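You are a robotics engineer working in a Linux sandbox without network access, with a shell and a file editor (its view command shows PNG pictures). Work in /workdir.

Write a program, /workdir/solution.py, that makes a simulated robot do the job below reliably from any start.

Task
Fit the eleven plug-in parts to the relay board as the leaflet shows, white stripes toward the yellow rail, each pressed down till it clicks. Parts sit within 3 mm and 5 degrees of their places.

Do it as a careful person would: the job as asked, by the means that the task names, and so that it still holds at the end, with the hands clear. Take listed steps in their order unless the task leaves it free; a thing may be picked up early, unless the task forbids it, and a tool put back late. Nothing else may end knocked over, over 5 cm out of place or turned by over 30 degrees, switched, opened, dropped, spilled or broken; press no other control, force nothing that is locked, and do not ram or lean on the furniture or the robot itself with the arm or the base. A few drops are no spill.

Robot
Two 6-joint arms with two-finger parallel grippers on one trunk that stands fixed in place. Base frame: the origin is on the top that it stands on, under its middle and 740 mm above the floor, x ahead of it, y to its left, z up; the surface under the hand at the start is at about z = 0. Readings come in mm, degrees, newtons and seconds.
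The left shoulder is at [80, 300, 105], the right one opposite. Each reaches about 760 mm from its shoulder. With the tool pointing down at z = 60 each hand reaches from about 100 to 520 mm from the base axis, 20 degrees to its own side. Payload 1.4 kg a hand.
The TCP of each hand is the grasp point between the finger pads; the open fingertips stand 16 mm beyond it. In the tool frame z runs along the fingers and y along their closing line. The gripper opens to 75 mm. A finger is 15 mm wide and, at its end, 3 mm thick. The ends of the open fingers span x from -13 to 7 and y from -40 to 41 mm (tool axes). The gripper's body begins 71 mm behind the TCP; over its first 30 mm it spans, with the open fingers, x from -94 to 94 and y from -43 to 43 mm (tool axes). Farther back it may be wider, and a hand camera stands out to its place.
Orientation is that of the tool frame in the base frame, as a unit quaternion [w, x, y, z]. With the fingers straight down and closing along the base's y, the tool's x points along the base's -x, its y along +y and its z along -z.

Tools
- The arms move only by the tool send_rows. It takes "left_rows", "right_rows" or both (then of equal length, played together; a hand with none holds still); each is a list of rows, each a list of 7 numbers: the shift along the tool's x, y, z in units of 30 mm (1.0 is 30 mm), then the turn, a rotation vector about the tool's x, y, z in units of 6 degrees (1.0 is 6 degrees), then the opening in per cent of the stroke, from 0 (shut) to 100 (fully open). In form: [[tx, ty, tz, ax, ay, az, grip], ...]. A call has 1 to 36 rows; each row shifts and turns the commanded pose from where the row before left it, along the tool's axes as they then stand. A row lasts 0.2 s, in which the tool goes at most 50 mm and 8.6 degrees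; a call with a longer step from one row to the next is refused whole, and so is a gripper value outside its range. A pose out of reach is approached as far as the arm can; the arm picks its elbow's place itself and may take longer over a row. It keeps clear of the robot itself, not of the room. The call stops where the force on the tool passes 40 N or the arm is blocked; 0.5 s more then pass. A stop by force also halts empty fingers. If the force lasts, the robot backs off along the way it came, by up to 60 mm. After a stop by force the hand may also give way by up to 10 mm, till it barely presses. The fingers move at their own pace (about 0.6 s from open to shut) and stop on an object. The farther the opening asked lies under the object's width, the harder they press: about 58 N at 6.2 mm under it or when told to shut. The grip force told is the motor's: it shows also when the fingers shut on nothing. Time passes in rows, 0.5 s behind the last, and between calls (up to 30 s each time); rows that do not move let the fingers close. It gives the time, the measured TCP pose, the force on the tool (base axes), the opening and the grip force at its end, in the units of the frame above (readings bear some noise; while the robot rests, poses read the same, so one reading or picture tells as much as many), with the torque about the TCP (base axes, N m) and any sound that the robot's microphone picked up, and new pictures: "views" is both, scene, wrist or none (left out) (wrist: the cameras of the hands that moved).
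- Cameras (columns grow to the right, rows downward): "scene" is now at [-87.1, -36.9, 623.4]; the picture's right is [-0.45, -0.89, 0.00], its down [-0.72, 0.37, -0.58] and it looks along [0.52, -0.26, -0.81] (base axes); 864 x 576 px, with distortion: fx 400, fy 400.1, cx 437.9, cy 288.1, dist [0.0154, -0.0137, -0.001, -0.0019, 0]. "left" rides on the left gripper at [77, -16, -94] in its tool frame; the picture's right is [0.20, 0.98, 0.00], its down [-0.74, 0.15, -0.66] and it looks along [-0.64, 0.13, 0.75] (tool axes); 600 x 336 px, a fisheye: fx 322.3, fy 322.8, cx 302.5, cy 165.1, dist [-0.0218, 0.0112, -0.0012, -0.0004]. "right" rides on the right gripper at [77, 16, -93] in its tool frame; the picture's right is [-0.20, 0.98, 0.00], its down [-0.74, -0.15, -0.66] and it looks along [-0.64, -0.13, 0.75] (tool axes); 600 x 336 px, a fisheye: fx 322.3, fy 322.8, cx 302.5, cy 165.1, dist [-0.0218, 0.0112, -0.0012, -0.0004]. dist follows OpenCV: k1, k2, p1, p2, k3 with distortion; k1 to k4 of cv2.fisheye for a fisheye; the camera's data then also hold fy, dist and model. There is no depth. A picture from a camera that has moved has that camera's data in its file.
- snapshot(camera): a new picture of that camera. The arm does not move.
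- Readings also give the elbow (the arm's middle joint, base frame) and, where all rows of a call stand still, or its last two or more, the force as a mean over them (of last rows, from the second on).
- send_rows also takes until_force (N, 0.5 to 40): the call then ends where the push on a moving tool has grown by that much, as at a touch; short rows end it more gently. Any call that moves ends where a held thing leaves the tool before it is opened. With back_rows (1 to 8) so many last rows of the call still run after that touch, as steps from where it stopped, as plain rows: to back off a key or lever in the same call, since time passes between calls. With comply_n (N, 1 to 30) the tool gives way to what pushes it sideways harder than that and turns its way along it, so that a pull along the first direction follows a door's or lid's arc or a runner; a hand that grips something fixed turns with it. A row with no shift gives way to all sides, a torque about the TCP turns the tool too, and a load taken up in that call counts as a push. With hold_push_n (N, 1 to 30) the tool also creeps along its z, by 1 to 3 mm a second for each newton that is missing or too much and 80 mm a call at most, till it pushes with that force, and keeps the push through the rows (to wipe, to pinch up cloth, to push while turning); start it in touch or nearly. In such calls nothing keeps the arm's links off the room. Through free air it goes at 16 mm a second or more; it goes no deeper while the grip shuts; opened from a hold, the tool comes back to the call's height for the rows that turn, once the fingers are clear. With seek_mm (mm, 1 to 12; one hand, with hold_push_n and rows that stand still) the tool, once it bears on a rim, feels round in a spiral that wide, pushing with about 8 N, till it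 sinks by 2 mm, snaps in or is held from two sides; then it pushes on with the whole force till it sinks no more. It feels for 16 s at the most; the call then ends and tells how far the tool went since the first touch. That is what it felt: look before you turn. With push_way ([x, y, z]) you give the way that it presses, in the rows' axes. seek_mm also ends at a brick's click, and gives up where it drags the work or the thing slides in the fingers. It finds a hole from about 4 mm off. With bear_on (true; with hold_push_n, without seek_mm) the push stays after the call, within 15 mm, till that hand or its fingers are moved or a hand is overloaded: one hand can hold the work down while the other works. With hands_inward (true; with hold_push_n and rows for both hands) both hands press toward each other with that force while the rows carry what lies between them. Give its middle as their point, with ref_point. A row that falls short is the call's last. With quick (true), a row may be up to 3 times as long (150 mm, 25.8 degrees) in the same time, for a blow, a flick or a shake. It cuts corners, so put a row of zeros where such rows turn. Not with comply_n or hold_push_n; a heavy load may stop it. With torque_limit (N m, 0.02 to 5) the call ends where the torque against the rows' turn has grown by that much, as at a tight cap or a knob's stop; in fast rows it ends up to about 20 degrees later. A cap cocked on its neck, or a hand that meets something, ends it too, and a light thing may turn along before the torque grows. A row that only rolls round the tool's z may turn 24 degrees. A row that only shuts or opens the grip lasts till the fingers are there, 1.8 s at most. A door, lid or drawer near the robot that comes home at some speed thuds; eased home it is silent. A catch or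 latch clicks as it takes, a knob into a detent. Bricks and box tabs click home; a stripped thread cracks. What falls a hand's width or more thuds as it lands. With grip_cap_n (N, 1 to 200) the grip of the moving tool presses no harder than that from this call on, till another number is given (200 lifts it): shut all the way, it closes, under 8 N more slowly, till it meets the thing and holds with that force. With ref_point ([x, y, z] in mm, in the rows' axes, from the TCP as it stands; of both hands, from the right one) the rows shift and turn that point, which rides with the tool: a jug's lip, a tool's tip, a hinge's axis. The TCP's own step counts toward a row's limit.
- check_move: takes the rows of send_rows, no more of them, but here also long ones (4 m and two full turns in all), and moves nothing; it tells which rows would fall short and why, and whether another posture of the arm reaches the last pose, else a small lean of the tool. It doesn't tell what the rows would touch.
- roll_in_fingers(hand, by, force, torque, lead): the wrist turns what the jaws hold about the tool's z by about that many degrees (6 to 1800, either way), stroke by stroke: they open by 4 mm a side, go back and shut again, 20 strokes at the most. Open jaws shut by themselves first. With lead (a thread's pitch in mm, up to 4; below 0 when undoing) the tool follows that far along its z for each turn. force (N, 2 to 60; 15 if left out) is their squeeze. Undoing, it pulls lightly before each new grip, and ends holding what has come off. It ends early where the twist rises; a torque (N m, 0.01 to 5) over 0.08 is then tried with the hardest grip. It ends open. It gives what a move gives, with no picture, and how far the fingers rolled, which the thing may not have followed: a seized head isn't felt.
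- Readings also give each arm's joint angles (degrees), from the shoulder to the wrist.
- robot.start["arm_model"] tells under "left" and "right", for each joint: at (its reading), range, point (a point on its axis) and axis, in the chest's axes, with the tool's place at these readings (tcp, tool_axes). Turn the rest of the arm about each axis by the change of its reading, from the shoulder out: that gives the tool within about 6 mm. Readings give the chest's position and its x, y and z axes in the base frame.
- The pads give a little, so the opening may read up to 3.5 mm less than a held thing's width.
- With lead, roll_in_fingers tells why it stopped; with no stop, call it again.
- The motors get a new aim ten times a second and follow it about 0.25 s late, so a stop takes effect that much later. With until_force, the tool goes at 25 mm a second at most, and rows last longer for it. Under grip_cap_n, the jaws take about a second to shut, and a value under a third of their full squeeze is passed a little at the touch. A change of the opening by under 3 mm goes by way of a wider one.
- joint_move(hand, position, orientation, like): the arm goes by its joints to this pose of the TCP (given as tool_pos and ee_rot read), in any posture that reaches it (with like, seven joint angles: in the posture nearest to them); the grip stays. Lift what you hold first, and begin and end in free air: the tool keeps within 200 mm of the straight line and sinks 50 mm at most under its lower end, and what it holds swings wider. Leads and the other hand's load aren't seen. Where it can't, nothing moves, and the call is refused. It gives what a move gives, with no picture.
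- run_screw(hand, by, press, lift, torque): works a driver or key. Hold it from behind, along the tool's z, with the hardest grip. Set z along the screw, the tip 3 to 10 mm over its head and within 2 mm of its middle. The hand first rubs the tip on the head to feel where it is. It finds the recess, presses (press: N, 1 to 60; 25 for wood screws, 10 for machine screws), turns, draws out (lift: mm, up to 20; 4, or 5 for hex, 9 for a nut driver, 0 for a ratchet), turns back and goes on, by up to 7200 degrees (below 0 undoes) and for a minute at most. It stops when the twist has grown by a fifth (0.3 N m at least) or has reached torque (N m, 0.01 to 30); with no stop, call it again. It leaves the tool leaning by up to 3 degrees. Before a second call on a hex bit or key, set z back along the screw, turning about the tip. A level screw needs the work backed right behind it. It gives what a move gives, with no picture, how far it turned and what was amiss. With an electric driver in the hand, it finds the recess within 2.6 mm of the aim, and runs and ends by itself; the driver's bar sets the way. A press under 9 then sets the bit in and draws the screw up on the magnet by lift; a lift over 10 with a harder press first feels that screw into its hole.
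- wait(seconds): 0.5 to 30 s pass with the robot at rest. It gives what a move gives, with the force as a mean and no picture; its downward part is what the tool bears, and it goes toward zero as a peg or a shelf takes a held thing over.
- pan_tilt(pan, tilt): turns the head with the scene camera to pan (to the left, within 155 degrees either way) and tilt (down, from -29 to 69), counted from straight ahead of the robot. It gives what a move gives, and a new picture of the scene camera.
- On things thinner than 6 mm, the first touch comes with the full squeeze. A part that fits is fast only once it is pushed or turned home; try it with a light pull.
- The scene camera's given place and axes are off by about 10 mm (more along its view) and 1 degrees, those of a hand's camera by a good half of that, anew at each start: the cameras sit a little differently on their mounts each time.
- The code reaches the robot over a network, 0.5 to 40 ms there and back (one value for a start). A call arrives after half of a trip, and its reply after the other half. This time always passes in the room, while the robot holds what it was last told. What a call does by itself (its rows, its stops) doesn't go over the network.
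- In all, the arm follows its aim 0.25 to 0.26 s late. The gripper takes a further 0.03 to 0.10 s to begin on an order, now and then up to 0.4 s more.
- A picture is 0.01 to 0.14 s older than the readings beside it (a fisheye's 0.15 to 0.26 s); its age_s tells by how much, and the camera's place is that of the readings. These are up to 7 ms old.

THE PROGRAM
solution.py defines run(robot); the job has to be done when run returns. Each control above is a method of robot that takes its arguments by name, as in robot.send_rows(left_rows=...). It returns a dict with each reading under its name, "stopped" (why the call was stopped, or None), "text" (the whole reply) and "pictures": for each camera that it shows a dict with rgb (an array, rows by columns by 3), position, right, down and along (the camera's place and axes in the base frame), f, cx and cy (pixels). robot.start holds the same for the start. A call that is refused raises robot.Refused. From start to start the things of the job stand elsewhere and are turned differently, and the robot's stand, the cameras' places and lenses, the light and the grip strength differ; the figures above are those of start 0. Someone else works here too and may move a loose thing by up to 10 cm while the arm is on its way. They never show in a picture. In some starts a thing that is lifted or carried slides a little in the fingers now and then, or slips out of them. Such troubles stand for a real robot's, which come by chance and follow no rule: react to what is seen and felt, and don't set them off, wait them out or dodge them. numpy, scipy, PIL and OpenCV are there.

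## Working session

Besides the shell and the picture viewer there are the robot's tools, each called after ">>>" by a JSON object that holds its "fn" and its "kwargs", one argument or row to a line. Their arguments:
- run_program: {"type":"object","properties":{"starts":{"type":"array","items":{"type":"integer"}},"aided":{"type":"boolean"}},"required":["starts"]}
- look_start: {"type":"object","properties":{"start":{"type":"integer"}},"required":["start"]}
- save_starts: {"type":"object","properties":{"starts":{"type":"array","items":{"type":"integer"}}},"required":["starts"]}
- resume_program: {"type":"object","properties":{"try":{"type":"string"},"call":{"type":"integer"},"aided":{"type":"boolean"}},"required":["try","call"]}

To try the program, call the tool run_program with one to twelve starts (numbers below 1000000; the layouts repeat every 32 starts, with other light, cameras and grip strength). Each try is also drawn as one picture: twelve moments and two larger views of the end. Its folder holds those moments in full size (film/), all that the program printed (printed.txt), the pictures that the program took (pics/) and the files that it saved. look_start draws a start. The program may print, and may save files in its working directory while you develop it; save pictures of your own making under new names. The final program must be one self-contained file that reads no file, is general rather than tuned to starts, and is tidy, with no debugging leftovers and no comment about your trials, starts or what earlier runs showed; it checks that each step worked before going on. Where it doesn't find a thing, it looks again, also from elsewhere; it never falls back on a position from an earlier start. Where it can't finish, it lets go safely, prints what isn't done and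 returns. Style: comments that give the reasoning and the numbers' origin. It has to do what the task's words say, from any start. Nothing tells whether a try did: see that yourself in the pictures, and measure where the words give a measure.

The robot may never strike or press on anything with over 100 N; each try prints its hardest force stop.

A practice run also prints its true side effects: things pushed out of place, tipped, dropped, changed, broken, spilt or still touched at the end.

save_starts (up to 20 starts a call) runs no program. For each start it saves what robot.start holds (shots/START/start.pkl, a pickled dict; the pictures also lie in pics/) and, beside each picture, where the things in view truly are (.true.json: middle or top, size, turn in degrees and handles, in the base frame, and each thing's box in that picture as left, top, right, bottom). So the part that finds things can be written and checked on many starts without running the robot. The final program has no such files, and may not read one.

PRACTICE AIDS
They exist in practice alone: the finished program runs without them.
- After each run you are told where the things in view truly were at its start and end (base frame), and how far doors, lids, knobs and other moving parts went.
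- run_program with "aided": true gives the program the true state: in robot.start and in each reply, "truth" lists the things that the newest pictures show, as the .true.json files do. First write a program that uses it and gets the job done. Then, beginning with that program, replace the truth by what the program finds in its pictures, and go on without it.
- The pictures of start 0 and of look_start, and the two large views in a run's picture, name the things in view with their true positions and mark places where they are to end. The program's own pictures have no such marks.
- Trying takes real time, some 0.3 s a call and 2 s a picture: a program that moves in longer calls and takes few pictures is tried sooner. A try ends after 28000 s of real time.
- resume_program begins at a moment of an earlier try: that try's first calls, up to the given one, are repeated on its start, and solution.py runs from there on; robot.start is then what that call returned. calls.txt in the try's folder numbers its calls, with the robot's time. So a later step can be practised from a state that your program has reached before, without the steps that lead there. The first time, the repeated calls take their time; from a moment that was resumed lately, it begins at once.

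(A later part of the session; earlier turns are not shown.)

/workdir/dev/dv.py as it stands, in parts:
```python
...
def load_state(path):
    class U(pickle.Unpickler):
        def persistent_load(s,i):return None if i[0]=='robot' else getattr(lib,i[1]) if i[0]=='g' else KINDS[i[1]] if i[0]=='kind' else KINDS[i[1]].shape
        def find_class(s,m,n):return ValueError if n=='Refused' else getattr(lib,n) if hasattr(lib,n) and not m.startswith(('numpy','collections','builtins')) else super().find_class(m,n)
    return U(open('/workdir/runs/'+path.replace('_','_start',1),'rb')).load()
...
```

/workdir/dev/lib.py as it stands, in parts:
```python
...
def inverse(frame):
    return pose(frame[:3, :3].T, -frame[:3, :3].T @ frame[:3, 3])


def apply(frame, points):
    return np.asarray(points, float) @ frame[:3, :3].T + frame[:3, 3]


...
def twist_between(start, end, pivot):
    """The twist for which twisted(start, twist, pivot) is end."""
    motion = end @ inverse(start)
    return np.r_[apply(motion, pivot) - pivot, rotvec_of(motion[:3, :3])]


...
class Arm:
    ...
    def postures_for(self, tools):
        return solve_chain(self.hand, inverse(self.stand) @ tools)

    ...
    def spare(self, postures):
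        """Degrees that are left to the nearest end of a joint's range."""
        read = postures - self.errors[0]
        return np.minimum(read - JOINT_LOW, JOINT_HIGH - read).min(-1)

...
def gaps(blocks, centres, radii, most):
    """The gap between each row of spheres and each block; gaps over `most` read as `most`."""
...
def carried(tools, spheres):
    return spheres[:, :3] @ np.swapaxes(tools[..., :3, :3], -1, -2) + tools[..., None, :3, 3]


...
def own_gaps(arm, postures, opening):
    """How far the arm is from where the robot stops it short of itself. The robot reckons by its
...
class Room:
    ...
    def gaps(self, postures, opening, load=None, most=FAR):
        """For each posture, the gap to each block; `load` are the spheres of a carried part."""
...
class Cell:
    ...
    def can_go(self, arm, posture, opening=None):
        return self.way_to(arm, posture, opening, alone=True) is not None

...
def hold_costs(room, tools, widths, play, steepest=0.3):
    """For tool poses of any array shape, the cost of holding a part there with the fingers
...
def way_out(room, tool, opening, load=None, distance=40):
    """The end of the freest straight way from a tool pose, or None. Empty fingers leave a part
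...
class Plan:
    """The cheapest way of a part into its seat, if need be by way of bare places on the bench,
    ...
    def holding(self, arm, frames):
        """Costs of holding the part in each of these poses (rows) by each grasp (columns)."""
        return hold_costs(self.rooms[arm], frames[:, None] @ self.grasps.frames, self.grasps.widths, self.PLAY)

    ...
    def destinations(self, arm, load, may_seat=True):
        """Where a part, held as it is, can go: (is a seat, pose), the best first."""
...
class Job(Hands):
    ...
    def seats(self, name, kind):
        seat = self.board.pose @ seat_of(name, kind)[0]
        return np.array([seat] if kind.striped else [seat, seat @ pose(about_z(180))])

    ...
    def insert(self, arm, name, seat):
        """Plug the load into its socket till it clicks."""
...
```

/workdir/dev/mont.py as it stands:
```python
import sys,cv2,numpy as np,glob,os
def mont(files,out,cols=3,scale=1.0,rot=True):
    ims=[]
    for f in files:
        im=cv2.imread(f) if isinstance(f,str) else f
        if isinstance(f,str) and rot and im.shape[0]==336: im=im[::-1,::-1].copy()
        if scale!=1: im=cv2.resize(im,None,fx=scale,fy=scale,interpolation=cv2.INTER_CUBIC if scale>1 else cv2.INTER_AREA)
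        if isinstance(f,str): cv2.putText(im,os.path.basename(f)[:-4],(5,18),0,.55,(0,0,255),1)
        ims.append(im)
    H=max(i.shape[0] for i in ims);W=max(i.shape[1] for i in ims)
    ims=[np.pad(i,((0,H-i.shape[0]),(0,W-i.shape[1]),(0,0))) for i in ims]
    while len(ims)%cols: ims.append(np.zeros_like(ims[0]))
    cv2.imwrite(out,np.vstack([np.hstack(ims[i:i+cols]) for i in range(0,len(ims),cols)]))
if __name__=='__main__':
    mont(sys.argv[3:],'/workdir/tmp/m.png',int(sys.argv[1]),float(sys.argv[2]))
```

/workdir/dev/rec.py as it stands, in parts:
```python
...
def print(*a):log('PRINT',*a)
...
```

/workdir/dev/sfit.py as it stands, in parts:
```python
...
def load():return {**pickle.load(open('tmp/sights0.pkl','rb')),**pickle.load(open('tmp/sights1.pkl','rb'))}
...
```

```bash
cd /workdir; grep -h "push.*terminal" runs/0[23]*/log.txt | sed 's/ end.*z \[/ z [/' | awk '{$1="";$2="";$4="";$5="";print}' | sort | uniq | awk 'NR%1==0' | cut -c1-130 | head -90; echo; grep -H "push" runs/0[23]*/log.txt | grep -v terminal | grep -v '!' | sed 's/ end.*z \[/ z [/' | cut -c6-190
```

```text
  3-way   False 3:0.5 o3:0.1 7:-3.5 12:-4.4 17:-5.3 22:-5.9 27:-10.1 o3:-2.5 7:-3.1 12:-4.1 17:-4.5 22:-5.2 27:-8.6 o3:-2.5 7:-3.4
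  3-way   False 3:2.0 o3:0.2 7:-2.0 12:-4.3 17:-5.0 22:-5.6 27:-9.8 o3:-2.4 7:-3.5 12:-4.1 17:-4.6 22:-5.4 27:-8.9 o3:-2.3 7:-3.1 
  3-way   False 3:3.2 o3:-1.8 7:-3.3 12:-4.0 17:-4.9 22:-5.4 27:-9.2 o3:-2.5 7:-3.7 12:-4.4 17:-5.0 22:-5.6 27:-8.4 o3:-2.1 7:-3.8
  3-way   True 3:1.8 o3:0.3 7:-1.2! z [ 0. 0. -1.]
  3-way   True 3:2.2 o3:1.1 7:-0.9! z [-0. -0. -1.]
  3-way   True 3:2.2 o3:1.5 7:-0.4! z [-0. 0. -1.]
  3-way   True 3:2.9 o3:0.5 7:-1.3! z [ 0. 0. -1.]
  3-way   True 3:3.2 o3:1.5 7:-2.5! z [-0.1 0. -1. ]
  3-way   True 3:3.4 o3:2.6 7:-0.1! z [-0. 0. -1.]
  3-way   True 3:3.4 o3:3.1 7:1.8! z [-0. 0. -1.]
  3-way   True 3:3.5 o3:0.8 7:-1.8! z [-0. 0. -1.]
  3-way   True 3:3.6 o3:1.0 7:-1.1! z [-0. -0. -1.]
  3-way   True 3:3.9 o3:2.2 7:-2.0! z [ 0. -0. -1.]
  3-way   True 3:4.2 o3:1.6 7:-2.7! z [ 0.1 -0.1 -1. ]
  3-way   True 3:4.4 o3:4.2 7:2.8! z [ 0. 0. -1.]
  3-way   True 3:4.5 o3:2.4 7:-1.6! z [-0. 0. -1.]
  3-way   True 3:5.0 o3:-0.0 7:-2.8! z [ 0.1 -0.1 -1. ]
  3-way   True 3:6.5 o3:2.3 7:-1.5! z [ 0.6 -0.6 -0.6]
  3-way   True 3:7.3 o3:3.5 7:-0.8! z [ 0.4 0.4 -0.8]
  3-way   True 3:9.2 o3:3.1 7:1.7! z [ 0. 0. -1.]
  3-way   True 3:9.6 o3:3.7 7:1.9! z [ 0.4 0.4 -0.9]
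  4-way   True 3:2.7 o3:1.9! z [ 0.6 0.6 -0.5]
  4-way   True 3:2.8 o3:2.9 7:1.5! z [ 0. -0. -1.]
  4-way   True 3:3.2 o3:3.1 7:1.2! z [-0. 0. -1.]
  4-way   True 3:3.2! o3:2.8 z [ 0.2 0.2 -0.9]
  4-way   True 3:3.2! o3:3.0 z [ 0.1 0.1 -1. ]
  4-way   True 3:3.5 o3:1.0 7:-1.4! z [ 0.6 0.6 -0.6]
  4-way   True 3:4.0 o3:2.0 7:-1.3! z [-0. -0. -1.]
  4-way   True 3:4.1 o3:1.4 7:-2.0! z [ 0.1 -0.1 -1. ]
  4-way   True 3:4.4 o3:2.5 7:-1.0! z [-0. 0. -1.]
  4-way   True 3:4.7 o3:1.5 7:-1.3! z [-0. 0. -1.]
  4-way   True 3:4.8 o3:1.7 7:-1.5! z [-0. -0. -1.]
  4-way   True 3:4.9 o3:4.1 7:-2.2! z [-0. 0. -1.]
  4-way   True 3:5.1 o3:1.3 7:-0.2! z [ 0.2 0.2 -0.9]
  4-way   True 3:5.1 o3:2.1 7:-2.5! z [-0. 0. -1.]
  4-way   True 3:5.5 o3:2.3 7:-1.3! z [-0. 0. -1.]
  4-way   True 3:6.0 o3:5.6 7:3.7 12:2.8 17:1.0 22:-2.6 27:7.3 o3:6.4 7:3.2 12:2.0 17:0.2 22:6.5 o3:0.1 7:-2.6! z [-0. -0.6 -0.8]
  4-way   True 3:6.2 o3:2.2 7:-2.0! z [ 0.1 -0.1 -1. ]
  4-way   True 3:6.7 o3:1.8 7:-0.5! z [ 0.4 0.4 -0.8]
  6-way   False 3:2.7 o3:0.2 7:-0.3 12:-0.7 17:-0.9 22:-1.8 27:-6.0 o3:0.3 7:-0.4 12:-0.6 17:-1.1 22:-1.6 27:-6.1 o3:0.6 7:-0.4 12
  6-way   False 3:6.9 o3:6.8 7:6.2 12:5.5 o3:1.3 7:-0.3 12:-0.6 17:-1.5 22:-2.1 27:-6.1 o3:0.3 7:-0.5 12:-0.8 17:-1.0 22:-1.5 27:-
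  6-way   False 3:8.7 o3:8.0 7:7.4 12:7.0 o3:8.3 7:7.7 12:7.2 o3:8.2 7:7.5 12:7.0 z [-0. 0. -1.]
  6-way   True 3:11.0 o3:10.8 7:10.4 12:10.1 o3:4.7 7:3.5! z [ 0. 0. -1.]
  6-way   True 3:2.3 o3:0.2 7:-2.0! z [ 0.3 -0.3 -0.9]
  6-way   True 3:2.7 o3:1.9 7:0.2! z [ 0.3 0.3 -0.9]
  6-way   True 3:2.7! o3:2.7 z [ 0.3 -0.3 -0.9]
  6-way   True 3:3.4 o3:0.7 7:-1.3! z [ 0.1 -0.1 -1. ]
  6-way   True 3:4.4 o3:1.5 7:-0.9! z [-0. -0. -1.]
  6-way   True 3:4.4 o3:3.3 7:1.4! z [-0. 0. -1.]
  6-way   True 3:4.4 o3:4.3 7:1.9! z [ 0.6 0.5 -0.6]
  6-way   True 3:4.5 o3:1.3 7:-0.4! z [ 0.4 0.4 -0.9]
  6-way   True 3:4.6! o3:4.0 z [-0.1 0.1 -1. ]
  6-way   True 3:4.7 o3:4.5 7:3.5 12:3.0 17:2.6 22:2.2 27:0.6 o3:4.0 7:3.4 12:2.8 17:2.4 22:2.1 27:0.6 o3:3.6 7:-3.4! z [-0. 0. -1
  6-way   True 3:4.9 o3:1.2 7:-1.6! z [ 0.1 -0.1 -1. ]
  6-way   True 3:5.1 o3:0.8 7:-0.2 12:-0.7 17:-1.1 22:-1.5 27:-5.3 o3:0.7 7:-0.1 12:-0.5 17:-1.1 22:-1.5 27:-5.7 o3:0.6 7:-0.4 12:
  6-way   True 3:5.1 o3:3.8 7:-2.3! z [-0. 0.3 -1. ]
  6-way   True 3:5.5 o3:0.3 7:-1.5 12:-1.8 17:-2.1 22:-2.5! z [ 0.2 -0.2 -0.9]
  6-way   True 3:6.7 o3:3.5 7:-0.5! z [ 0.3 -0.3 -0.9]
  6-way   True 3:6.8 o3:3.3 7:-1.1! z [-0. 0. -1.]
  6-way   True 3:7.8 o3:3.0 7:0.2! z [-0. -0. -1.]
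  6-way   True 3:7.9 o3:2.1 7:0.1! z [ 0. 0. -1.]
  6-way   True 3:9.0 o3:8.9 7:8.1 12:7.8 o3:2.8 7:0.9! z [ 0. 0. -1.]

020_start26/log.txt:push [ 607.3 -481.2    3.1] [-105.7   36.1   -6.4] [-18.8  69.9  23.7  61.7  -1.1   1.9] stopped in row 1 (right hand): the force on the tool passed its limit at 40 
021_start0/log.txt:  push 75 buzzer False 3:7.3 o3:7.1 7:6.6 12:6.0 o3:7.1 7:6.5 12:6.0 o3:7.1 7:6.3 12:6.1 z [ 0. -0. -1.]
021_start0/log.txt:  push 92 buzzer False 3:8.4 o3:8.2 7:7.4 12:7.0 o3:8.0 7:7.4 12:6.9 o3:7.6 7:7.6 12:7.0 z [ 0. -0. -1.]
021_start0/log.txt:  push 110 buzzer False 3:8.5 o3:8.6 7:7.8 12:7.2 o3:7.7 7:7.4 12:7.1 o3:8.1 7:7.7 12:7.1 z [-0.  0. -1.]
021_start26/log.txt:  push 134 buzzer False 3:8.0 o3:8.0 7:7.4 12:6.9 o3:7.7 7:7.2 12:6.4 o3:7.4 7:7.3 12:6.9 z [-0.  0. -1.]
021_start26/log.txt:  push 154 buzzer False 3:8.0 o3:8.0 7:7.4 12:7.1 o3:7.6 7:7.4 12:6.7 o3:6.0 7:5.6 12:5.1 z [-0.  0. -1.]
021_start26/log.txt:  push 171 buzzer False 3:7.6 o3:7.8 7:7.0 12:6.6 o3:7.5 7:7.1 12:6.7 o3:7.5 7:6.8 12:6.8 z [-0.  0. -1.]
026_start19/log.txt:  push 96 buzzer False 3:6.6 o3:6.8 7:5.7 12:5.0 17:4.5 22:3.9 27:1.9 o3:6.6 7:5.5 12:4.8 17:4.2 22:3.6 27:1.1 o3:6.2 7:5.2 12:4.7 17:4.0 22:2.5 27:1.4 z [ 0.2 -0.1 
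027_start13/log.txt:  push 403 blue relay False 3:8.4 o3:8.4 7:7.8 12:7.3 o3:8.5 7:7.9 12:7.1 o3:8.3 7:7.6 12:7.1 z [-0.  0. -1.]
027_start32/log.txt:  push 332 yellow fuse True 3:5.6 o3:4.8 7:1.7 12:-2.1 17:2.1 22:-0.5 z [ 0.8 -0.  -0.6]
036_start74/log.txt:  push 241 red fuse True 3:7.3 o3:7.3 7:5.6 12:1.9 17:-1.0 22:8.2 z [ 0.6  0.6 -0.6]
```

```bash
cd /workdir; grep -H -B3 "cannot go anywhere" runs/03[3-6]*/log.txt runs/027*/log.txt| cut -c6-200; ls runs/036_start74/*.pkl; cat src/46_room.py
```

```text
033_start18/log.txt-  recheck 52 [-1.2 -1.  -1.8  0.   0.5 -0. ] 0.91/0.94/811 red fuse [204.2 136.9   6.6] yaw 29 tilt 88 | true red fuse [205.0, 137.0, 5.0] -151.0 88
033_start18/log.txt-  picked 226 right  width 28.0 of 30.0 [ 0.   2.  14.2] [0.  1.  0.3]
033_start18/log.txt-  load 53 True [-0.3 -0.1 -0.1 -0.1 -1.2  0. ] 0.83/0.68/605 0.82/0.61/596
033_start18/log.txt:PRINT setback at F1: the red fuse cannot go anywhere as it is held

036_start74/log.txt-  recheck 58 [-0.   0.5 -0.4 -1.3  0.5 -0.3] 0.48/0.87/563 red fuse [ 411.9 -122.7   34.4] yaw -31 tilt 114 | true red fuse [412.0, -123.0, 34.0] -31.0 116
036_start74/log.txt-  picked 273 right  width 27.9 of 30.0 [-0. -2. 18.] [-0.  -1.   0.3]
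036_start74/log.txt-  load 59 True [-0.3  0.1 -0.8 -0.2  0.6  0.6] 0.64/0.74/643 0.57/0.47/540
036_start74/log.txt:PRINT setback at F1: the red fuse cannot go anywhere as it is held

036_start80/log.txt-  recheck 56 [-0.3 -0.2 -0.3 -0.3 -0.9  0. ] 0.93/0.73/767 yellow fuse [ 573.7 -514.2    4.2] yaw 74 tilt 90 | true yellow fu [573.0, -514.0, 5.0] -106.0 88
036_start80/log.txt-  picked 233 right  width 29.0 of 30.0 [ 0.   1.  14.2] [ 0.   0.9 -0.5]
036_start80/log.txt-  load 57 True [-0.1  0.3 -0.8 -0.2  1.5  0.4] 0.69/0.90/490 0.80/0.50/378
036_start80/log.txt:PRINT setback at F2: the yellow fuse cannot go anywhere as it is held

036_start95/log.txt-  recheck 73 [-0.   0.1 -0.3 -0.1  0.7 -0.4] 0.94/0.69/878 yellow fuse [ 544.2 -332.8   13.2] yaw 78 tilt 122 | true yellow fu [544.0, -333.0, 12.0] -101.0 123
036_start95/log.txt-  picked 322 right  width 29.1 of 30.0 [ 0.  2. 18.] [0.  1.  0.3]
036_start95/log.txt-  load 74 True [  6.5   0.2   3.8   0.3 -37.7  -1. ] 0.42/0.16/344 0.67/0.42/612
036_start95/log.txt:PRINT setback at F2: the yellow fuse cannot go anywhere as it is held

027_start13/log.txt-  recheck 46 [ 0.3 -0.3  0.3 -1.  -0.1 -0.1] 0.82/0.63/736 yellow fuse [ 326.3 -575.     4.6] yaw -172 tilt 89 | true yellow fu [326.0, -575.0, 5.0] -172.0 88
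027_start13/log.txt-  picked 173 right  width 27.8 of 30.0 [-0.  -2.  14.2] [-0.  -1.  -0.3]
027_start13/log.txt-  load 47 True [-0.8  0.1 -0.4 -0.1  0.8  0.1] 0.87/0.51/647 0.71/0.34/553
027_start13/log.txt:PRINT setback at F2: the yellow fuse cannot go anywhere as it is held
runs/036_start74/calls.pkl
runs/036_start74/notes.pkl
runs/036_start74/state179.pkl
runs/036_start74/state255.pkl
runs/036_start74/state258.pkl
runs/036_start74/state275.pkl
runs/036_start74/state337.pkl
runs/036_start74/state34.pkl
runs/036_start74/state396.pkl
runs/036_start74/state437.pkl
runs/036_start74/state489.pkl
runs/036_start74/state526.pkl
runs/036_start74/state560.pkl
runs/036_start74/state588.pkl
runs/036_start74/state637.pkl
runs/036_start74/state93.pkl

# ------------------------------------------------------------------- keeping clear

def finger_spheres(opening):
    """Rows of x, y, z, radius in the tool frame that fill both fingers."""
    sections = np.array(FINGER_SECTIONS[::-1])
    spheres = []
    for z in (FINGERTIP - 1.5, 10, 5, -1, -8, -16, -26, -37, -50, -62):
        back, front, inner, outer = (np.interp(z, sections[:, 0], c) for c in sections.T[1:])
        radius = (outer - inner) / 2
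        count = max(3, int((front - back) / (2 * radius + 1)) + 1)
        spheres += [(x, side * (opening + inner + outer) / 2, z, radius) for side in (-1, 1)
                    for x in np.linspace(back + radius, front - radius, count)]
    return np.array(spheres)


def palm_spheres(hand):
    """The gripper's rail plate and motor, and the camera on its rod."""
    side = -1 if hand == "left" else 1
    plate = [(x, y, -79, 10) for x in np.linspace(-84, -4, 5) for y in np.linspace(-35, 35, 5)]
    motor = [(-44, 0, z, 36) for z in (-112, -140, -168)] + [(-84, 0, -100, 18)]
    rod = [(-20 + 100 * s, side * 18 * s, -125 + 12 * s, 8) for s in np.linspace(0.2, 0.9, 5)]
    return np.array(plate + motor + rod + [(88, side * 18, -107, 19)], float)


# The rail plate's far edge, where it is felt to touch a surface when the hand leans that way.
HEEL = np.array([(-92, y, -69, 10) for y in np.linspace(-38, 38, 5)])


def shape_spheres(shape, frame):
    """Points on a part's edges, to stand for it while it is carried."""
    ticks = [np.linspace(a, b, 5) for a, b in zip(shape.low, shape.high)]
    grid = np.array(list(itertools.product(*ticks)))
    rim = grid[((grid == shape.low) | (grid == shape.high)).sum(1) >= 2]
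    nearest = np.linalg.norm(rim[:, None] - shape.corners, axis=2).argmin(1)
    points = np.where(shape.distance(rim)[:, None] < 0.5, rim, shape.corners[nearest])
    points = np.unique(apply(frame, points).round(2), axis=0)
    return np.c_[points, np.zeros(len(points))]


def link_spheres(joints):
    """Centres and radii of spheres along the upper arm, the forearm and the wrist."""
    shares = np.array([0.3, 0.5, 0.7, 0.85, 1])[:, None]
    centres = [joints[..., i:i + 1, :] * (1 - shares) + joints[..., i + 1:i + 2, :] * shares
               for i in (1, 2)] + [joints[..., 4:5, :]]
    return np.concatenate(centres, -2), np.array([38] * 4 + [50] + [42] * 5 + [45.0])


class Block:
    """An obstacle: a box, swollen by a radius and by the doubt about its place."""

    def __init__(self, frame, low, high, swell=0.0):
        self.axes, self.swell = frame[:3, :3], swell
        self.middle = apply(frame, (np.array(low) + high) / 2)
        self.half = (np.array(high) - low) / 2

    def distance(self, points):
        beyond = np.abs((points - self.middle) @ self.axes) - self.half
        outside = np.sqrt((np.maximum(beyond, 0) ** 2).sum(-1))
        return outside + np.minimum(beyond.max(-1), 0) - self.swell


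def post(x, y, radius, top):
    return Block(pose(position=(x, y, 0)), (0, 0, -100), (0, 0, top - radius), radius)


def rod(start, end, radius):
    line = np.subtract(end, start)
    return Block(pose(axes_along(unit(line)), start), (0, 0, 0), (0, 0, np.linalg.norm(line)), radius)


def gaps(blocks, centres, radii, most):
    """The gap between each row of spheres and each block; gaps over `most` read as `most`."""
    result = np.full((len(centres), len(blocks)), float(most))
    if len(centres):
        middles = centres.mean(1)
        reach = (np.linalg.norm(centres - middles[:, None], axis=2) + radii).max() + most
        for column, block in enumerate(blocks):
            near = np.flatnonzero(block.distance(middles) < reach)
            if len(near):
                result[near, column] = np.minimum((block.distance(centres[near]) - radii).min(1), most)
    return result


def carried(tools, spheres):
    return spheres[:, :3] @ np.swapaxes(tools[..., :3, :3], -1, -2) + tools[..., None, :3, 3]


def base_blocks(hand):
    """An arm's base plate and column, as thick as the robot takes them to be."""
    return [Block(pose(position=BASES[hand]), (-17, -92, 0), (17, 92, 51), 17), post(*BASES[hand][:2], 55, 158)]


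@functools.cache
def rest_of_robot(hand):
    """The neck, which slants back to the head, and the other arm as it is parked."""
    other = next(name for name in BASES if name != hand)
    joints = chain(other, PARKED[other])[1]
    return [post(-5, 0, 57, 112), rod((0, 0, 96), (-178, 0, 600), 26), *base_blocks(other),
            rod(joints[1], joints[2], 62), rod(joints[2], joints[3], 62)]


def own_gaps(arm, postures, opening):
    """How far the arm is from where the robot stops it short of itself. The robot reckons by its
    readings, and with thick sizes; these are from check_move, and good to about 10 mm."""
    tools, joints, _ = chain(arm.hand, arm.readings_for(postures))
    fingers, palm = finger_spheres(opening)[::3], palm_spheres(arm.hand)
    spheres = np.vstack([fingers, palm])
    thickness = np.r_[np.full(len(fingers), 47), np.where(palm[:, 2] > -80, 56, 34)]
    centres, upper = carried(tools, spheres), (joints[:, 2] - joints[:, 1])[:, None]
    offsets = centres - joints[:, None, 1]
    share = np.clip((offsets * upper).sum(-1, keepdims=True) / UPPER_ARM ** 2, 0, 1)
    plate, column = (block.distance(centres) for block in base_blocks(arm.hand))
    folded = np.min([np.linalg.norm(offsets - share * upper, axis=-1) - thickness, plate,
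                     column + 12 * (thickness == 47)], 0) - spheres[:, 3]
    links, radii = link_spheres(joints)
    result = np.min([folded.min(1), gaps(rest_of_robot(arm.hand), links, radii, 40).min(1),
                     gaps(rest_of_robot(arm.hand), centres, spheres[:, 3] + 6 * (thickness == 56), 40).min(1)], 0)
    # Where the robot has refused a posture, the sizes were off by that much round about it.
    for refused, error in arm.refusals:
        result -= error * np.exp(-(((postures - refused) / 25) ** 2).sum(1))
    return result


def flat_top(height):
    return Block(np.eye(4), (-3000, -3000, -500), (3000, 3000, height))


class Room:
    """What one arm has to keep clear of."""

    # The fingertips may come close to things, as they are where the camera is most exact; the
    # rest of the hand and the arm keep this much more distance. Gaps over FAR do not matter.
    PALM_MARGIN, ARM_MARGIN, FAR = 3.0, 10.0, 40.0

    def __init__(self, arm, blocks):
        self.arm, self.blocks = arm, blocks
        self.palm = np.vstack([HEEL, palm_spheres(arm.hand)])

    def gaps(self, postures, opening, load=None, most=FAR):
        """For each posture, the gap to each block; `load` are the spheres of a carried part."""
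        tools, joints, _ = self.arm.chain(postures)
        fingers = finger_spheres(opening) if load is None else np.vstack([finger_spheres(opening), load])
        groups = [(carried(tools, fingers), fingers[:, 3]),
                  (carried(tools, self.palm), self.palm[:, 3] + self.PALM_MARGIN)]
        links, radii = link_spheres(joints)
        groups += [(links[:, part], radii[part] + self.ARM_MARGIN) for part in (slice(5), slice(5, None))]
        return np.min([gaps(self.blocks, *group, most) for group in groups], 0)

    def clearance(self, postures, opening, load=None, most=FAR):
        """The smallest gap in each posture; negative also where the robot would refuse it."""
        result = self.gaps(postures, opening, load, most).min(1, initial=most)
        return np.where(own_gaps(self.arm, postures, opening) > 2, result, -1) if len(postures) else result

    def route(self, start, goal, opening, load=None, margin=10.0):
        """Postures to swing through from start to goal, or None. A way costs its length, and
        more where it is close to things. Near its ends it may be as tight as the ends are."""
        stations = [start, goal]
        for end in (start, goal):
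            drawn_back = np.r_[end[0], -15, 100, 55, 0, end[5]]
            stations += [end + [swing, -lift, 0, 0, 0, 0] for swing, lift in ((0, 5), (0, 12), (0, 25), (-9, 6), (9, 6))]
            stations += [end + [0, -12, 14, 0, 0, 0], end + [0, 0, -15, -10, 0, 0],
                         (end + drawn_back) / 2 - [0, 8, 0, 0, 0, 0], drawn_back, drawn_back * [1, 1, 1, 1, 1, 0]]
        stations = np.array(stations)
        lengths = np.linalg.norm((stations[:, None] - stations) * [1, 1, 1, 0.5, 0.5, 0.3], axis=2) + 4

        def all_gaps(postures):
            return np.c_[self.gaps(postures, opening, load), own_gaps(self.arm, postures, opening) - 5]

        at_ends, tcps = all_gaps(stations[:2]), self.arm.chain(stations[:2])[0][:, :3, 3]

        @functools.cache
        def cost(i, j):
            postures = np.linspace(stations[i], stations[j], int(lengths[i, j] / 2) + 2)
            found = all_gaps(postures)
            gone = np.linalg.norm(self.arm.chain(postures)[0][:, None, :3, 3] - tcps, axis=2)
            if (found < np.minimum((at_ends - 2.5 + 0.1 * gone[..., None]).min(1), margin)).any():
                return np.inf
            return lengths[i, j] * (1 + 4 * (((1 - found / self.FAR) ** 2).max(1)).mean())

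        # A leg is first queued at its length alone, and looked at only when its turn comes.
        queue, done = [(0.0, 0.0, True, [0])], set()
        while queue:
            _, spent, priced, way = heapq.heappop(queue)
            here = way[-1]
            if here in done:
                continue
            if not priced:
                spent += cost(*way[-2:])
                if spent < np.inf:
                    heapq.heappush(queue, (spent + lengths[here, 1] - 4, spent, True, way))
            elif here == 1:
                return list(stations[way[1:]])
            else:
                done.add(here)
                for station in set(range(len(stations))) - done:
                    if station == 1 or self.arm.spare(stations[station]) > 2:
                        hope = spent + lengths[here, station] + lengths[station, 1] - 4
                        heapq.heappush(queue, (hope, spent, False, way + [station]))
        return None
```

```bash
cd /workdir; export OMP_NUM_THREADS=1 OPENBLAS_NUM_THREADS=1; ls runs/033_start18/state*; ls runs/036_start80/state*; ls runs/036_start95/state*; cat > tmp/f1.py <<'E'
import sys;sys.path.insert(0,'/workdir/dev')
from dv import *
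for st,name in [a.split(':') for a in sys.argv[1:]]:
    c=load_state(st)[0];arm=[a for a in c.arms.values() if a.load][0];load=arm.load;k=load.kind
    t=time.time();plan=Plan(c,k,c.seats(name,k))
    g=inverse(load.in_tool);G=plan.grasps
    d=[np.linalg.norm(twist_between(f,g,apply(f,(0,0,16)))*[1,1,1,30,30,30]) for f in G.frames];i=np.argmin(d)
    print(st,arm.hand,'nearest grasp',i,twist_between(G.frames[i],g,apply(G.frames[i],(0,0,16)))*[1,1,1,57,57,57],'tip',apply(G.frames[i],(0,0,16)),G.frames[i][:3,2],G.frames[i][:3,0])
    frames,values,onward=plan.stops
    print(' onward',onward[arm][i],'finite values',(values<np.inf).sum(),len(values))
    nominal=plan.holding(arm,frames)[:,i];real=hold_costs(plan.rooms[arm],frames@g,load.width,2)
    print(' nominal feasible',(nominal<np.inf).sum(),'with values',((nominal+values)<np.inf).sum(),'real',(real<np.inf).sum())
    for j in np.argsort(nominal+values)[:2]:
        for T in(frames[j]@G.frames[i],frames[j]@g):
            po=arm.postures_for(T[None]);print('   ',frames[j][:3,3],frames[j][2,:3],'z',T[:3,2],'spare',arm.spare(po),'gap',plan.rooms[arm].gaps(po,load.width+4)[0][[-1]],'own',own_gaps(arm,po,load.width+4),(carried(T[None],plan.rooms[arm].palm)[...,2]-plan.rooms[arm].palm[:,3]).min())
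    for n,(s,f) in enumerate(plan.destinations(arm,load,False)):
        T=f@g;h=way_out(plan.rooms[arm],T,load.width,load);print('  dest',n,h is not None,h is not None and c.can_go(arm,arm.postures_for(h)))
        if n>3:break
E
python3 tmp/f1.py 036_74/state275.pkl:F1
```

```text
runs/033_start18/state185.pkl
runs/033_start18/state228.pkl
runs/033_start18/state301.pkl
runs/033_start18/state36.pkl
runs/033_start18/state381.pkl
runs/033_start18/state445.pkl
runs/033_start18/state478.pkl
runs/033_start18/state523.pkl
runs/033_start18/state559.pkl
runs/033_start18/state603.pkl
runs/033_start18/state639.pkl
runs/033_start18/state876.pkl
runs/033_start18/state917.pkl
runs/033_start18/state98.pkl
runs/036_start80/state158.pkl
runs/036_start80/state217.pkl
runs/036_start80/state235.pkl
runs/036_start80/state306.pkl
runs/036_start80/state35.pkl
runs/036_start80/state350.pkl
runs/036_start80/state385.pkl
runs/036_start80/state427.pkl
runs/036_start80/state483.pkl
runs/036_start80/state516.pkl
runs/036_start80/state569.pkl
runs/036_start80/state614.pkl
runs/036_start80/state642.pkl
runs/036_start80/state92.pkl
runs/036_start95/state109.pkl
runs/036_start95/state129.pkl
runs/036_start95/state236.pkl
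runs/036_start95/state297.pkl
runs/036_start95/state324.pkl
runs/036_start95/state34.pkl
runs/036_start95/state395.pkl
runs/036_start95/state426.pkl
runs/036_start95/state461.pkl
runs/036_start95/state486.pkl
runs/036_start95/state515.pkl
runs/036_start95/state590.pkl
runs/036_start95/state624.pkl
runs/036_start95/state666.pkl
runs/036_start95/state767.pkl
runs/036_start95/state90.pkl
036_74/state275.pkl right nearest grasp 121 [ 0.1  -1.37  0.12  0.51  0.61 -0.01] tip [-0. -2. 18.] [-0.   -0.97  0.26] [0.   0.26 0.97]
 onward 7.5753279049194635 finite values 182 192
 nominal feasible 45 with values 45 real 0
    [ 260.   -426.02    3.54] [0.   1.   0.05] z [-0.   -0.3  -0.95] spare [17.83] gap [0.8] own [40.] 45.46723744529949
    [ 260.   -426.02    3.54] [0.   1.   0.05] z [ 0.   -0.29 -0.96] spare [16.71] gap [-0.53] own [40.] 45.09247514859143
    [ 260.   -453.98    3.54] [0.   1.   0.05] z [ 0.    0.3  -0.95] spare [26.51] gap [0.8] own [40.] 45.46723744529949
    [ 260.   -453.98    3.54] [0.   1.   0.05] z [-0.    0.29 -0.96] spare [27.02] gap [-0.53] own [40.] 45.09247514859143
```

```bash
cd /workdir; export OMP_NUM_THREADS=1 OPENBLAS_NUM_THREADS=1; python3 tmp/f1.py 033_18/state228.pkl:F1 036_80/state235.pkl:F2 036_95/state324.pkl:F2
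```

```text
033_18/state228.pkl right nearest grasp 63 [-0.04  1.11 -0.6  -1.23  0.03 -0.12] tip [ 0.    2.   14.25] [0.   0.97 0.26] [ 0.    0.26 -0.97]
 onward 7.5752585930544125 finite values 192 192
 nominal feasible 52 with values 52 real 0
    [ 260.   -396.02    3.54] [ 0.   -1.    0.05] z [-0.   -0.3  -0.95] spare [41.24] gap [0.99] own [40.] 73.71599459124755
    [ 260.   -396.02    3.54] [ 0.   -1.    0.05] z [-0.   -0.28 -0.96] spare [41.64] gap [-0.09] own [40.] 75.14322194807647
    [ 263.62 -396.49    3.54] [ 0.   -1.    0.05] z [-0.08 -0.29 -0.95] spare [38.16] gap [0.99] own [40.] 73.71599459124755
    [ 263.62 -396.49    3.54] [ 0.   -1.    0.05] z [-0.08 -0.27 -0.96] spare [38.26] gap [-0.09] own [40.] 75.14322194807647
036_80/state235.pkl right nearest grasp 241 [-0.28  1.27 -0.5  -1.59 -0.22  0.32] tip [ 0.    1.   14.25] [ 0.    0.87 -0.5 ] [0.   0.5  0.87]
 onward 7.672629782761277 finite values 192 192
 nominal feasible 34 with values 34 real 0
    [ 389.89 -460.11    3.54] [ 0.   -1.    0.05] z [ 0.32  0.32 -0.89] spare [39.4] gap [1.27] own [40.] 53.04979526899626
    [ 389.89 -460.11    3.54] [ 0.   -1.    0.05] z [ 0.34  0.34 -0.88] spare [40.28] gap [-0.23] own [40.] 47.88637763482485
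    [ 386.99 -457.89    3.54] [ 0.   -1.    0.05] z [ 0.23  0.4  -0.89] spare [24.47] gap [1.27] own [40.] 53.04979526899626
    [ 386.99 -457.89    3.54] [ 0.   -1.    0.05] z [ 0.24  0.42 -0.88] spare [23.28] gap [-0.23] own [40.] 47.88637763482485
036_95/state324.pkl right nearest grasp 248 [-0.22  1.27 -4.31  8.21  1.04  0.22] tip [-0. -1. 21.] [0.   0.71 0.71] [-0.   -0.71  0.71]
 onward inf finite values 192 192
 nominal feasible 0 with values 0 real 0
    [260.   263.98   3.54] [0.   1.   0.05] z [ 0.   -0.67  0.74] spare [-263.05] gap [-44.98] own [40.] -165.6674383328396
    [260.   263.98   3.54] [0.   1.   0.05] z [ 0.01 -0.77  0.63] spare [-266.25] gap [-33.12] own [14.68] -160.40774192879118
    [256.38 263.51   3.54] [0.   1.   0.05] z [ 0.17 -0.65  0.74] spare [-253.81] gap [-47.54] own [36.83] -165.6674383328396
    [256.38 263.51   3.54] [0.   1.   0.05] z [ 0.21 -0.74  0.63] spare [-255.51] gap [-35.68] own [32.66] -160.40774192879118
```

```bash
cd /workdir; cat src/10_geometry.py src/20_models.py src/54_spot.py
```

```text
import collections
import contextlib
import copy
import functools
import heapq
import itertools

import cv2
import numpy as np
from scipy.linalg import block_diag
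from scipy.spatial import ConvexHull, KDTree
from scipy.spatial.transform import Rotation

UP = np.array([0.0, 0.0, 1.0])


class Setback(Exception):
    """A step did not work out; the caller may try another way."""


class Stuck(Exception):
    """An arm is stopped at every move; more tries could do harm."""


# ------------------------------------------------------------------------------ poses
# Lengths are in mm. A pose is a 4 x 4 matrix; angles are in degrees unless said otherwise.

def turn(rotvec):
    """Rotation matrix of a rotation vector in radians."""
    return cv2.Rodrigues(np.asarray(rotvec, float))[0]


def rotvec_of(rotation):
    return Rotation.from_matrix(rotation).as_rotvec()


def angle_of(rotation):
    return np.degrees(np.arccos(np.clip((np.trace(rotation[:3, :3]) - 1) / 2, -1, 1)))


def about_x(angle):
    return turn([np.radians(angle), 0, 0])


def about_y(angle):
    return turn([0, np.radians(angle), 0])


def about_z(angle):
    return turn([0, 0, np.radians(angle)])


def pose(rotation=np.eye(3), position=(0, 0, 0)):
    result = np.eye(4)
    result[:3, :3] = rotation
    result[:3, 3] = position
    return result


def inverse(frame):
    return pose(frame[:3, :3].T, -frame[:3, :3].T @ frame[:3, 3])


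def apply(frame, points):
    return np.asarray(points, float) @ frame[:3, :3].T + frame[:3, 3]


def shifted(frame, shift):
    return pose(frame[:3, :3], frame[:3, 3] + shift)


def twisted(frame, twist, pivot):
    """The frame shifted by twist[:3] and turned about the pivot by twist[3:] (radians)."""
    rotation = turn(twist[3:])
    return pose(rotation, pivot - rotation @ pivot + twist[:3]) @ frame


def twist_between(start, end, pivot):
    """The twist for which twisted(start, twist, pivot) is end."""
    motion = end @ inverse(start)
    return np.r_[apply(motion, pivot) - pivot, rotvec_of(motion[:3, :3])]


def unit(vectors):
    vectors = np.asarray(vectors, float)
    return vectors / (np.linalg.norm(vectors, axis=-1, keepdims=True) + 1e-12)


def heading_of(vector):
    return np.degrees(np.arctan2(vector[1], vector[0]))


def wrapped(angle):
    return (angle + 180) % 360 - 180


def grid_in(low, high, step):
    ticks = [np.linspace(a, b, int(np.ceil((b - a) / step)) + 1) for a, b in zip(low, high)]
    return np.array(list(itertools.product(*ticks)))


def stiffness(shift, angle):
    """Information matrix of a twist, from its standard deviations in mm and degrees."""
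    return np.diag(np.r_[np.ones(3) * shift, np.radians(np.ones(3) * angle)] ** -2.0)


# ----------------------------------------------------------------------------- shapes
# Colours of surfaces that face up, in pictures balanced so that the bench has BENCH_COLOUR.

BENCH_COLOUR = np.array([116.0, 134.0, 142.0])
MATERIALS = dict(
    bench=BENCH_COLOUR, pcb=(32, 100, 55), rail=(210, 170, 45), steel=(155, 152, 140),
    black=(40, 38, 38), beige=(195, 170, 140), header=(48, 118, 60), hole=(15, 15, 15),
    white=(220, 214, 200), orange=(220, 122, 45), blue=(80, 148, 208), red=(200, 42, 36),
    yellow=(220, 180, 32), purple=(110, 52, 135), green=(60, 148, 82), finger=(54, 53, 52),
    pink=(210, 148, 148), metal=(150, 148, 140), paper=(215, 210, 198), pins=(120, 125, 110))
MATERIAL = {name: index for index, name in enumerate(MATERIALS)}
COLOURS = np.array(list(MATERIALS.values()), float)


def box(material, xs, ys, zs):
    return material, np.array(list(itertools.product(xs, ys, zs)), float)


def span(middle, half):
    return middle - half, middle + half


def cylinder(material, x, y, radius, zs, sides=12):
    angles = (np.arange(sides) + 0.5) * 2 * np.pi / sides
    return material, np.array([[x + radius * np.cos(a), y + radius * np.sin(a), z]
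                               for a in angles for z in zs])


class Shape:
    """A union of convex solids, each given as (material, corner points)."""

    def __init__(self, solids, spacing=2.0):
        self.solids = solids
        self.corners = np.vstack([points for _, points in solids])
        planes, lines, count = [], [], 0
        for _, points in solids:
            facets = ConvexHull(points).equations
            repeated = np.tril(np.abs(facets[:, None] - facets).max(2) < 1e-4, -1).any(1)
            planes.append(facets[~repeated])
            touches = (np.abs(points @ planes[-1][:, :3].T + planes[-1][:, 3]) < 1e-4) * 1
            lines.append(count + np.argwhere(np.tril(touches @ touches.T >= 2, -1)))
            count += len(points)
        sizes = [len(faces) for faces in planes]
        self.planes = np.vstack(planes)
        self.first = np.cumsum([0] + sizes[:-1])
        self.faces = self.first[:, None] + np.minimum(np.arange(max(sizes)),
                                                      np.array(sizes)[:, None] - 1)
        self.material = np.repeat([MATERIAL[name] for name, _ in solids], sizes)
        self.middles = np.array([(p.max(0) + p.min(0)) / 2 for _, p in solids])
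        self.radii = np.array([np.linalg.norm(p - middle, axis=1).max() + 0.1
                               for (_, p), middle in zip(solids, self.middles)])
        self.low, self.high = self.corners.min(0), self.corners.max(0)
        self.middle = (self.low + self.high) / 2
        self.hull = self.corners[ConvexHull(self.corners).vertices]
        self._sample_edges(np.vstack(lines), spacing)

    def _sample_edges(self, lines, spacing):
        """Points along the edges; long edges get them up to three times as far apart."""
        lengths = np.linalg.norm(self.corners[lines[:, 1]] - self.corners[lines[:, 0]], axis=1)
        counts = (lengths / np.clip(lengths / 25, spacing, 3 * spacing)).astype(int)
        counts = np.where(lengths < 1.2, 0, np.maximum(counts, 1))
        ends = np.repeat(lines, counts, axis=0)
        share = np.concatenate([(np.arange(n) + 0.5) / max(n, 1) for n in counts])[:, None]
        points = self.corners[ends[:, 0]] * (1 - share) + self.corners[ends[:, 1]] * share
        outside = self.distance(points) > -1e-3
        self.edge_ends, self.edge_share = ends[outside], share[outside]
        self.edge_points = points[outside]
        self.edge_ways = unit(self.corners[ends[:, 1]] - self.corners[ends[:, 0]])[outside]

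    def distance(self, points):
        """Distance of points from the shape (a lower bound); negative inside."""
        heights = self.planes[:, :3] @ points.T + self.planes[:, 3:]
        return heights[self.faces].max(1).min(0)

    def cast(self, origin, rays):
        """Depth and face of the first hit of each ray; inf and -1 where it misses."""
        depth, face = np.full(len(rays), np.inf), np.full(len(rays), -1)
        toward = self.middles - origin
        ray, solid = np.nonzero(np.maximum(rays @ toward.T, 0) ** 2
                                > (toward ** 2).sum(1) - self.radii ** 2)
        if len(ray):
            heights = self.planes[:, :3] @ origin + self.planes[:, 3]
            planes = self.faces[solid]
            slope = np.einsum("ijk,ik->ij", self.planes[planes, :3], rays[ray]) + 1e-12
            reach = -heights[planes] / slope
            entries = np.where(slope < 0, reach, -np.inf)
            entry = entries.max(1)
            hits = np.flatnonzero((entry > 0) & (entry < np.where(slope > 0, reach, np.inf).min(1)))
            hits = hits[np.argsort(-entry[hits])]
            depth[ray[hits]] = entry[hits]
            face[ray[hits]] = planes[hits, entries[hits].argmax(1)]
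        return depth, face


def cast(bodies, origin, rays):
    """Depth, body index, material and normal of what the rays meet among (shape, pose) pairs."""
    depth, body = np.full(len(rays), 1e5), np.full(len(rays), -1)
    material, normal = np.full(len(rays), MATERIAL["bench"]), np.tile(UP, (len(rays), 1))
    for index, (shape, frame) in enumerate(bodies):
        rotation = frame[:3, :3]
        reach, face = shape.cast((origin - frame[:3, 3]) @ rotation, rays @ rotation)
        nearer = np.flatnonzero(reach < depth)
        depth[nearer], body[nearer] = reach[nearer], index
        material[nearer] = shape.material[face[nearer]]
        normal[nearer] = shape.planes[face[nearer], :3] @ rotation.T
    return depth, body, material, normal


def shaded(material, normal):
    """Expected colour: the light comes from above, upright faces get about 0.62 of it."""
    return COLOURS[material] * (0.62 + 0.38 * np.clip(normal[..., 2:], -0.3, 1))


# ------------------------------------------------------------------------ the hardware
# The measures below were taken from close pictures of the board, the parts and the fingers.
# Board frame: origin on the bench under the board's middle, x to the right when the yellow
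# rail is in front, y away from the rail.

PCB_TOP = 24.0
# name: x, y, half width, half depth, rim above the PCB, material
SOCKETS = {
    "K1": (-84, 46, 12.7, 15.75, 15.4, "black"), "K2": (-34, 46, 12.7, 15.75, 15.4, "black"),
    "K3": (16, 46, 12.7, 15.75, 15.4, "black"), "K4": (66, 46, 12.7, 15.75, 15.4, "black"),
    "F1": (-84, -6, 16.7, 6.75, 15.4, "black"), "F2": (-28, -6, 16.7, 6.75, 15.4, "black"),
    "U1": (36, -6, 22.45, 14.95, 16.0, "beige"), "BZ1": (98, -12, 13.0, 16.45, 15.8, "beige"),
    "X1": (-84, -56, 10.0, 6.85, 9.0, "header"), "X2": (-24, -56, 17.5, 6.85, 9.0, "header"),
    "X3": (40, -56, 12.5, 6.85, 9.0, "header")}
SOCKET_FLOOR = PCB_TOP + 8.3
# The slots in the sockets' floors, by the socket's first letter: x, y, half length.
SLOTS = {"K": [(0, 9, 2.6), (-5.5, 1, 2.6), (5.5, 1, 2.6), (-5.5, -9, 2.6), (5.5, -9, 2.6)],
         "F": [(-8, 0, 4.7), (8, 0, 4.7)], "U": [(0, 7.9, 8.1), (0, -7.9, 15.7)],
         "B": [(0, 7, 2.1), (-5, -6, 2.1), (5, -6, 2.1)], "X": []}


def board_base():
    """The fixture's plate, the PCB and the two rails."""
    return [box("steel", (-147, 147), (-90, 90), (0, 4)),
            box("pcb", (-124.6, 124.6), (-78, 78), (PCB_TOP - 1.6, PCB_TOP)),
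            box("rail", (-125, 125), (-88, -78), (4, PCB_TOP + 0.4)),
            box("steel", (-125, 125), (78, 88), (4, PCB_TOP + 0.1))]


def socket_solids(name):
    """Four walls that slope inward at the top, a floor, and its slots."""
    x, y, wide, deep, rim, material = SOCKETS[name]
    profile = [(0, PCB_TOP), (0, PCB_TOP + rim), (2, PCB_TOP + rim - 3), (2, PCB_TOP)]
    solids = []
    for side in (-1, 1):
        for signs in ([(-1, side), (1, side)], [(side, -1), (side, 1)]):
            solids.append((material, np.array([[x + a * (wide - inset), y + b * (deep - inset), z]
                                               for a, b in signs for inset, z in profile])))
    if SLOTS[name[0]]:
        solids.append(box(material, span(x, wide - 2), span(y, deep - 2), (PCB_TOP, SOCKET_FLOOR)))
    return solids + [box("hole", span(x + a, half), span(y + b, 0.9),
                         (SOCKET_FLOOR - 1, SOCKET_FLOOR + 0.05)) for a, b, half in SLOTS[name[0]]]


BOARD = Shape(board_base() + [s for name in SOCKETS for s in socket_solids(name)], 2.5)
# Boxes that hold all of the board: plate, PCB with rails, the two clamps, and the sockets.
BOARD_LIMITS = ([((-147, -90, -10), (147, 90, 4)), ((-125, -88, 0), (125, 88, PCB_TOP + 0.4)),
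                 ((-143, -62, 0), (-118, -36, PCB_TOP + 8)), ((118, -62, 0), (143, -36, PCB_TOP + 8))]
                + [((x - wide, y - deep, 0), (x + wide, y + deep, PCB_TOP + rim))
                   for x, y, wide, deep, rim, _ in SOCKETS.values()])
KITTING_BLOCK = Shape([box("pink", (-85, 85), (-70, 70), (0, 12))])
# The leaflet is a card that leans back by 25 degrees from the front edge of its flat foot.
CARD = pose(about_x(-25), (0, -96.5, 0))
LEAFLET = Shape([("paper", apply(CARD, box("paper", (-210, 210), (0, 1), (0, 292))[1]))], 4)

# Tool frame: z along the fingers, y along their closing line, the camera on the +x side.
# Sections of a finger from its tip backward: z, back x, front x, inner y, outer y.
FINGER_SECTIONS = [(13.9, -6.6, 5.4, 0, 2.9), (-13.2, -29.6, 5.7, 0.8, 7.5),
                   (-50.8, -63.6, 5.8, 3.2, 23.2), (-64.3, -63.6, 4.9, 3.2, 24.1)]
FINGERTIP = 16.0


@functools.lru_cache(None)
def finger_shape(opening):
    solids = []
    for side in (-1, 1):
        rings = [[[x, side * (y + opening / 2), z] for x in (back, front) for y in (inner, outer)]
                 for z, back, front, inner, outer in FINGER_SECTIONS]
        solids += [("finger", np.vstack(pair)) for pair in zip(rings, rings[1:])]
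    return Shape(solids)

# ------------------------------------------------------------------------ spotting parts

PART_COLOURS = ("black", "purple", "red", "yellow", "blue", "orange", "green")


class Spot:
    """A patch of a part's colour that has not yet been looked at closely."""

    def __init__(self, colour, point, area):
        self.colour, self.middle, self.area = colour, point, area

    def block(self):
        return Block(pose(position=self.middle * [1, 1, 0]), (0, 0, -50), (0, 0, 20), 26)


def in_good_view(picture, point, margin):
    """Whether a point is seen steeply and closely enough to tell what lies there."""
    offset = point - picture.eye
    return (picture.shows(picture.project(point), margin) and unit(offset)[2] < -0.45
            and offset @ picture.pose[:3, 2] > 0 and np.linalg.norm(offset) < (380 if picture.fisheye else 1400))


def coloured_patches(picture, bodies, ground):
    """Spots that have a part's size and colour and that none of the known bodies explains."""
    columns, rows = np.meshgrid(*(np.arange(1, size, 3) for size in picture.size))
    rays = picture.rays(np.dstack([columns, rows])).reshape(-1, 3)
    _, body, material, _ = (a.reshape(*rows.shape, -1) for a in cast([*bodies, *picture.fingers], picture.eye, rays))
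    smooth = cv2.GaussianBlur(picture.rgb, (0, 0), 0.7)
    brush = np.ones((5, 5) if picture.fisheye else (3, 3))

    def widened(mask):
        mask = cv2.dilate(mask.astype(np.uint8), brush)
        return cv2.resize(mask, tuple(picture.size), interpolation=cv2.INTER_NEAREST) > 0

    calm = np.maximum(np.maximum(likeness(smooth, "bench"), likeness(smooth, "pink")), widened(body >= 0))
    spots = []
    for colour in PART_COLOURS:
        # The leaflet shows parts of every colour, and the glare on an orange part is yellow.
        alike = [MATERIAL[name] for name in ("paper", "finger", "orange", *LOOKS_LIKE.get(colour, (colour,)))]
        mask = ((likeness(smooth, colour) > 0.5) & ~widened(np.isin(material, alike))).astype(np.uint8)
        mask = cv2.morphologyEx(cv2.morphologyEx(mask, cv2.MORPH_CLOSE, brush), cv2.MORPH_OPEN, brush)
        _, labels, stats, middles = cv2.connectedComponentsWithStats(mask)
        depths = cv2.distanceTransform(mask, cv2.DIST_L2, 3)
        for label in np.flatnonzero(stats[1:, 4] > 20) + 1:
            point = picture.on_level(middles[label], 12 + ground(picture.on_level(middles[label], 12)))
            scale = np.linalg.norm(point - picture.eye) / picture.focal[0]
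            area, patch = stats[label, 4] * scale ** 2, labels == label
            if not (in_good_view(picture, point, 12) and 80 < area < 2600 and stats[label, 2:4].max() * scale < 90):
                continue
            thickness = depths[patch].max() * scale
            around = calm[cv2.dilate(patch.astype(np.uint8), np.ones((11, 11))) > mask].mean()
            # Shadows and the robot are dark too, but thinner or lighter (over 50) than the
            # buzzer, or they run out of the picture.
            inside = picture.shows(np.array([stats[label, :2], stats[label, :2] + stats[label, 2:4]]), 2).all()
            if (thickness > 7.5 and around > 0.55 and np.median(smooth[patch, 1]) < 50 and inside
                    if colour == "black" else thickness > 3.5 and around > 0.2):
                spots.append(Spot(colour, point, area))
    return spots
```

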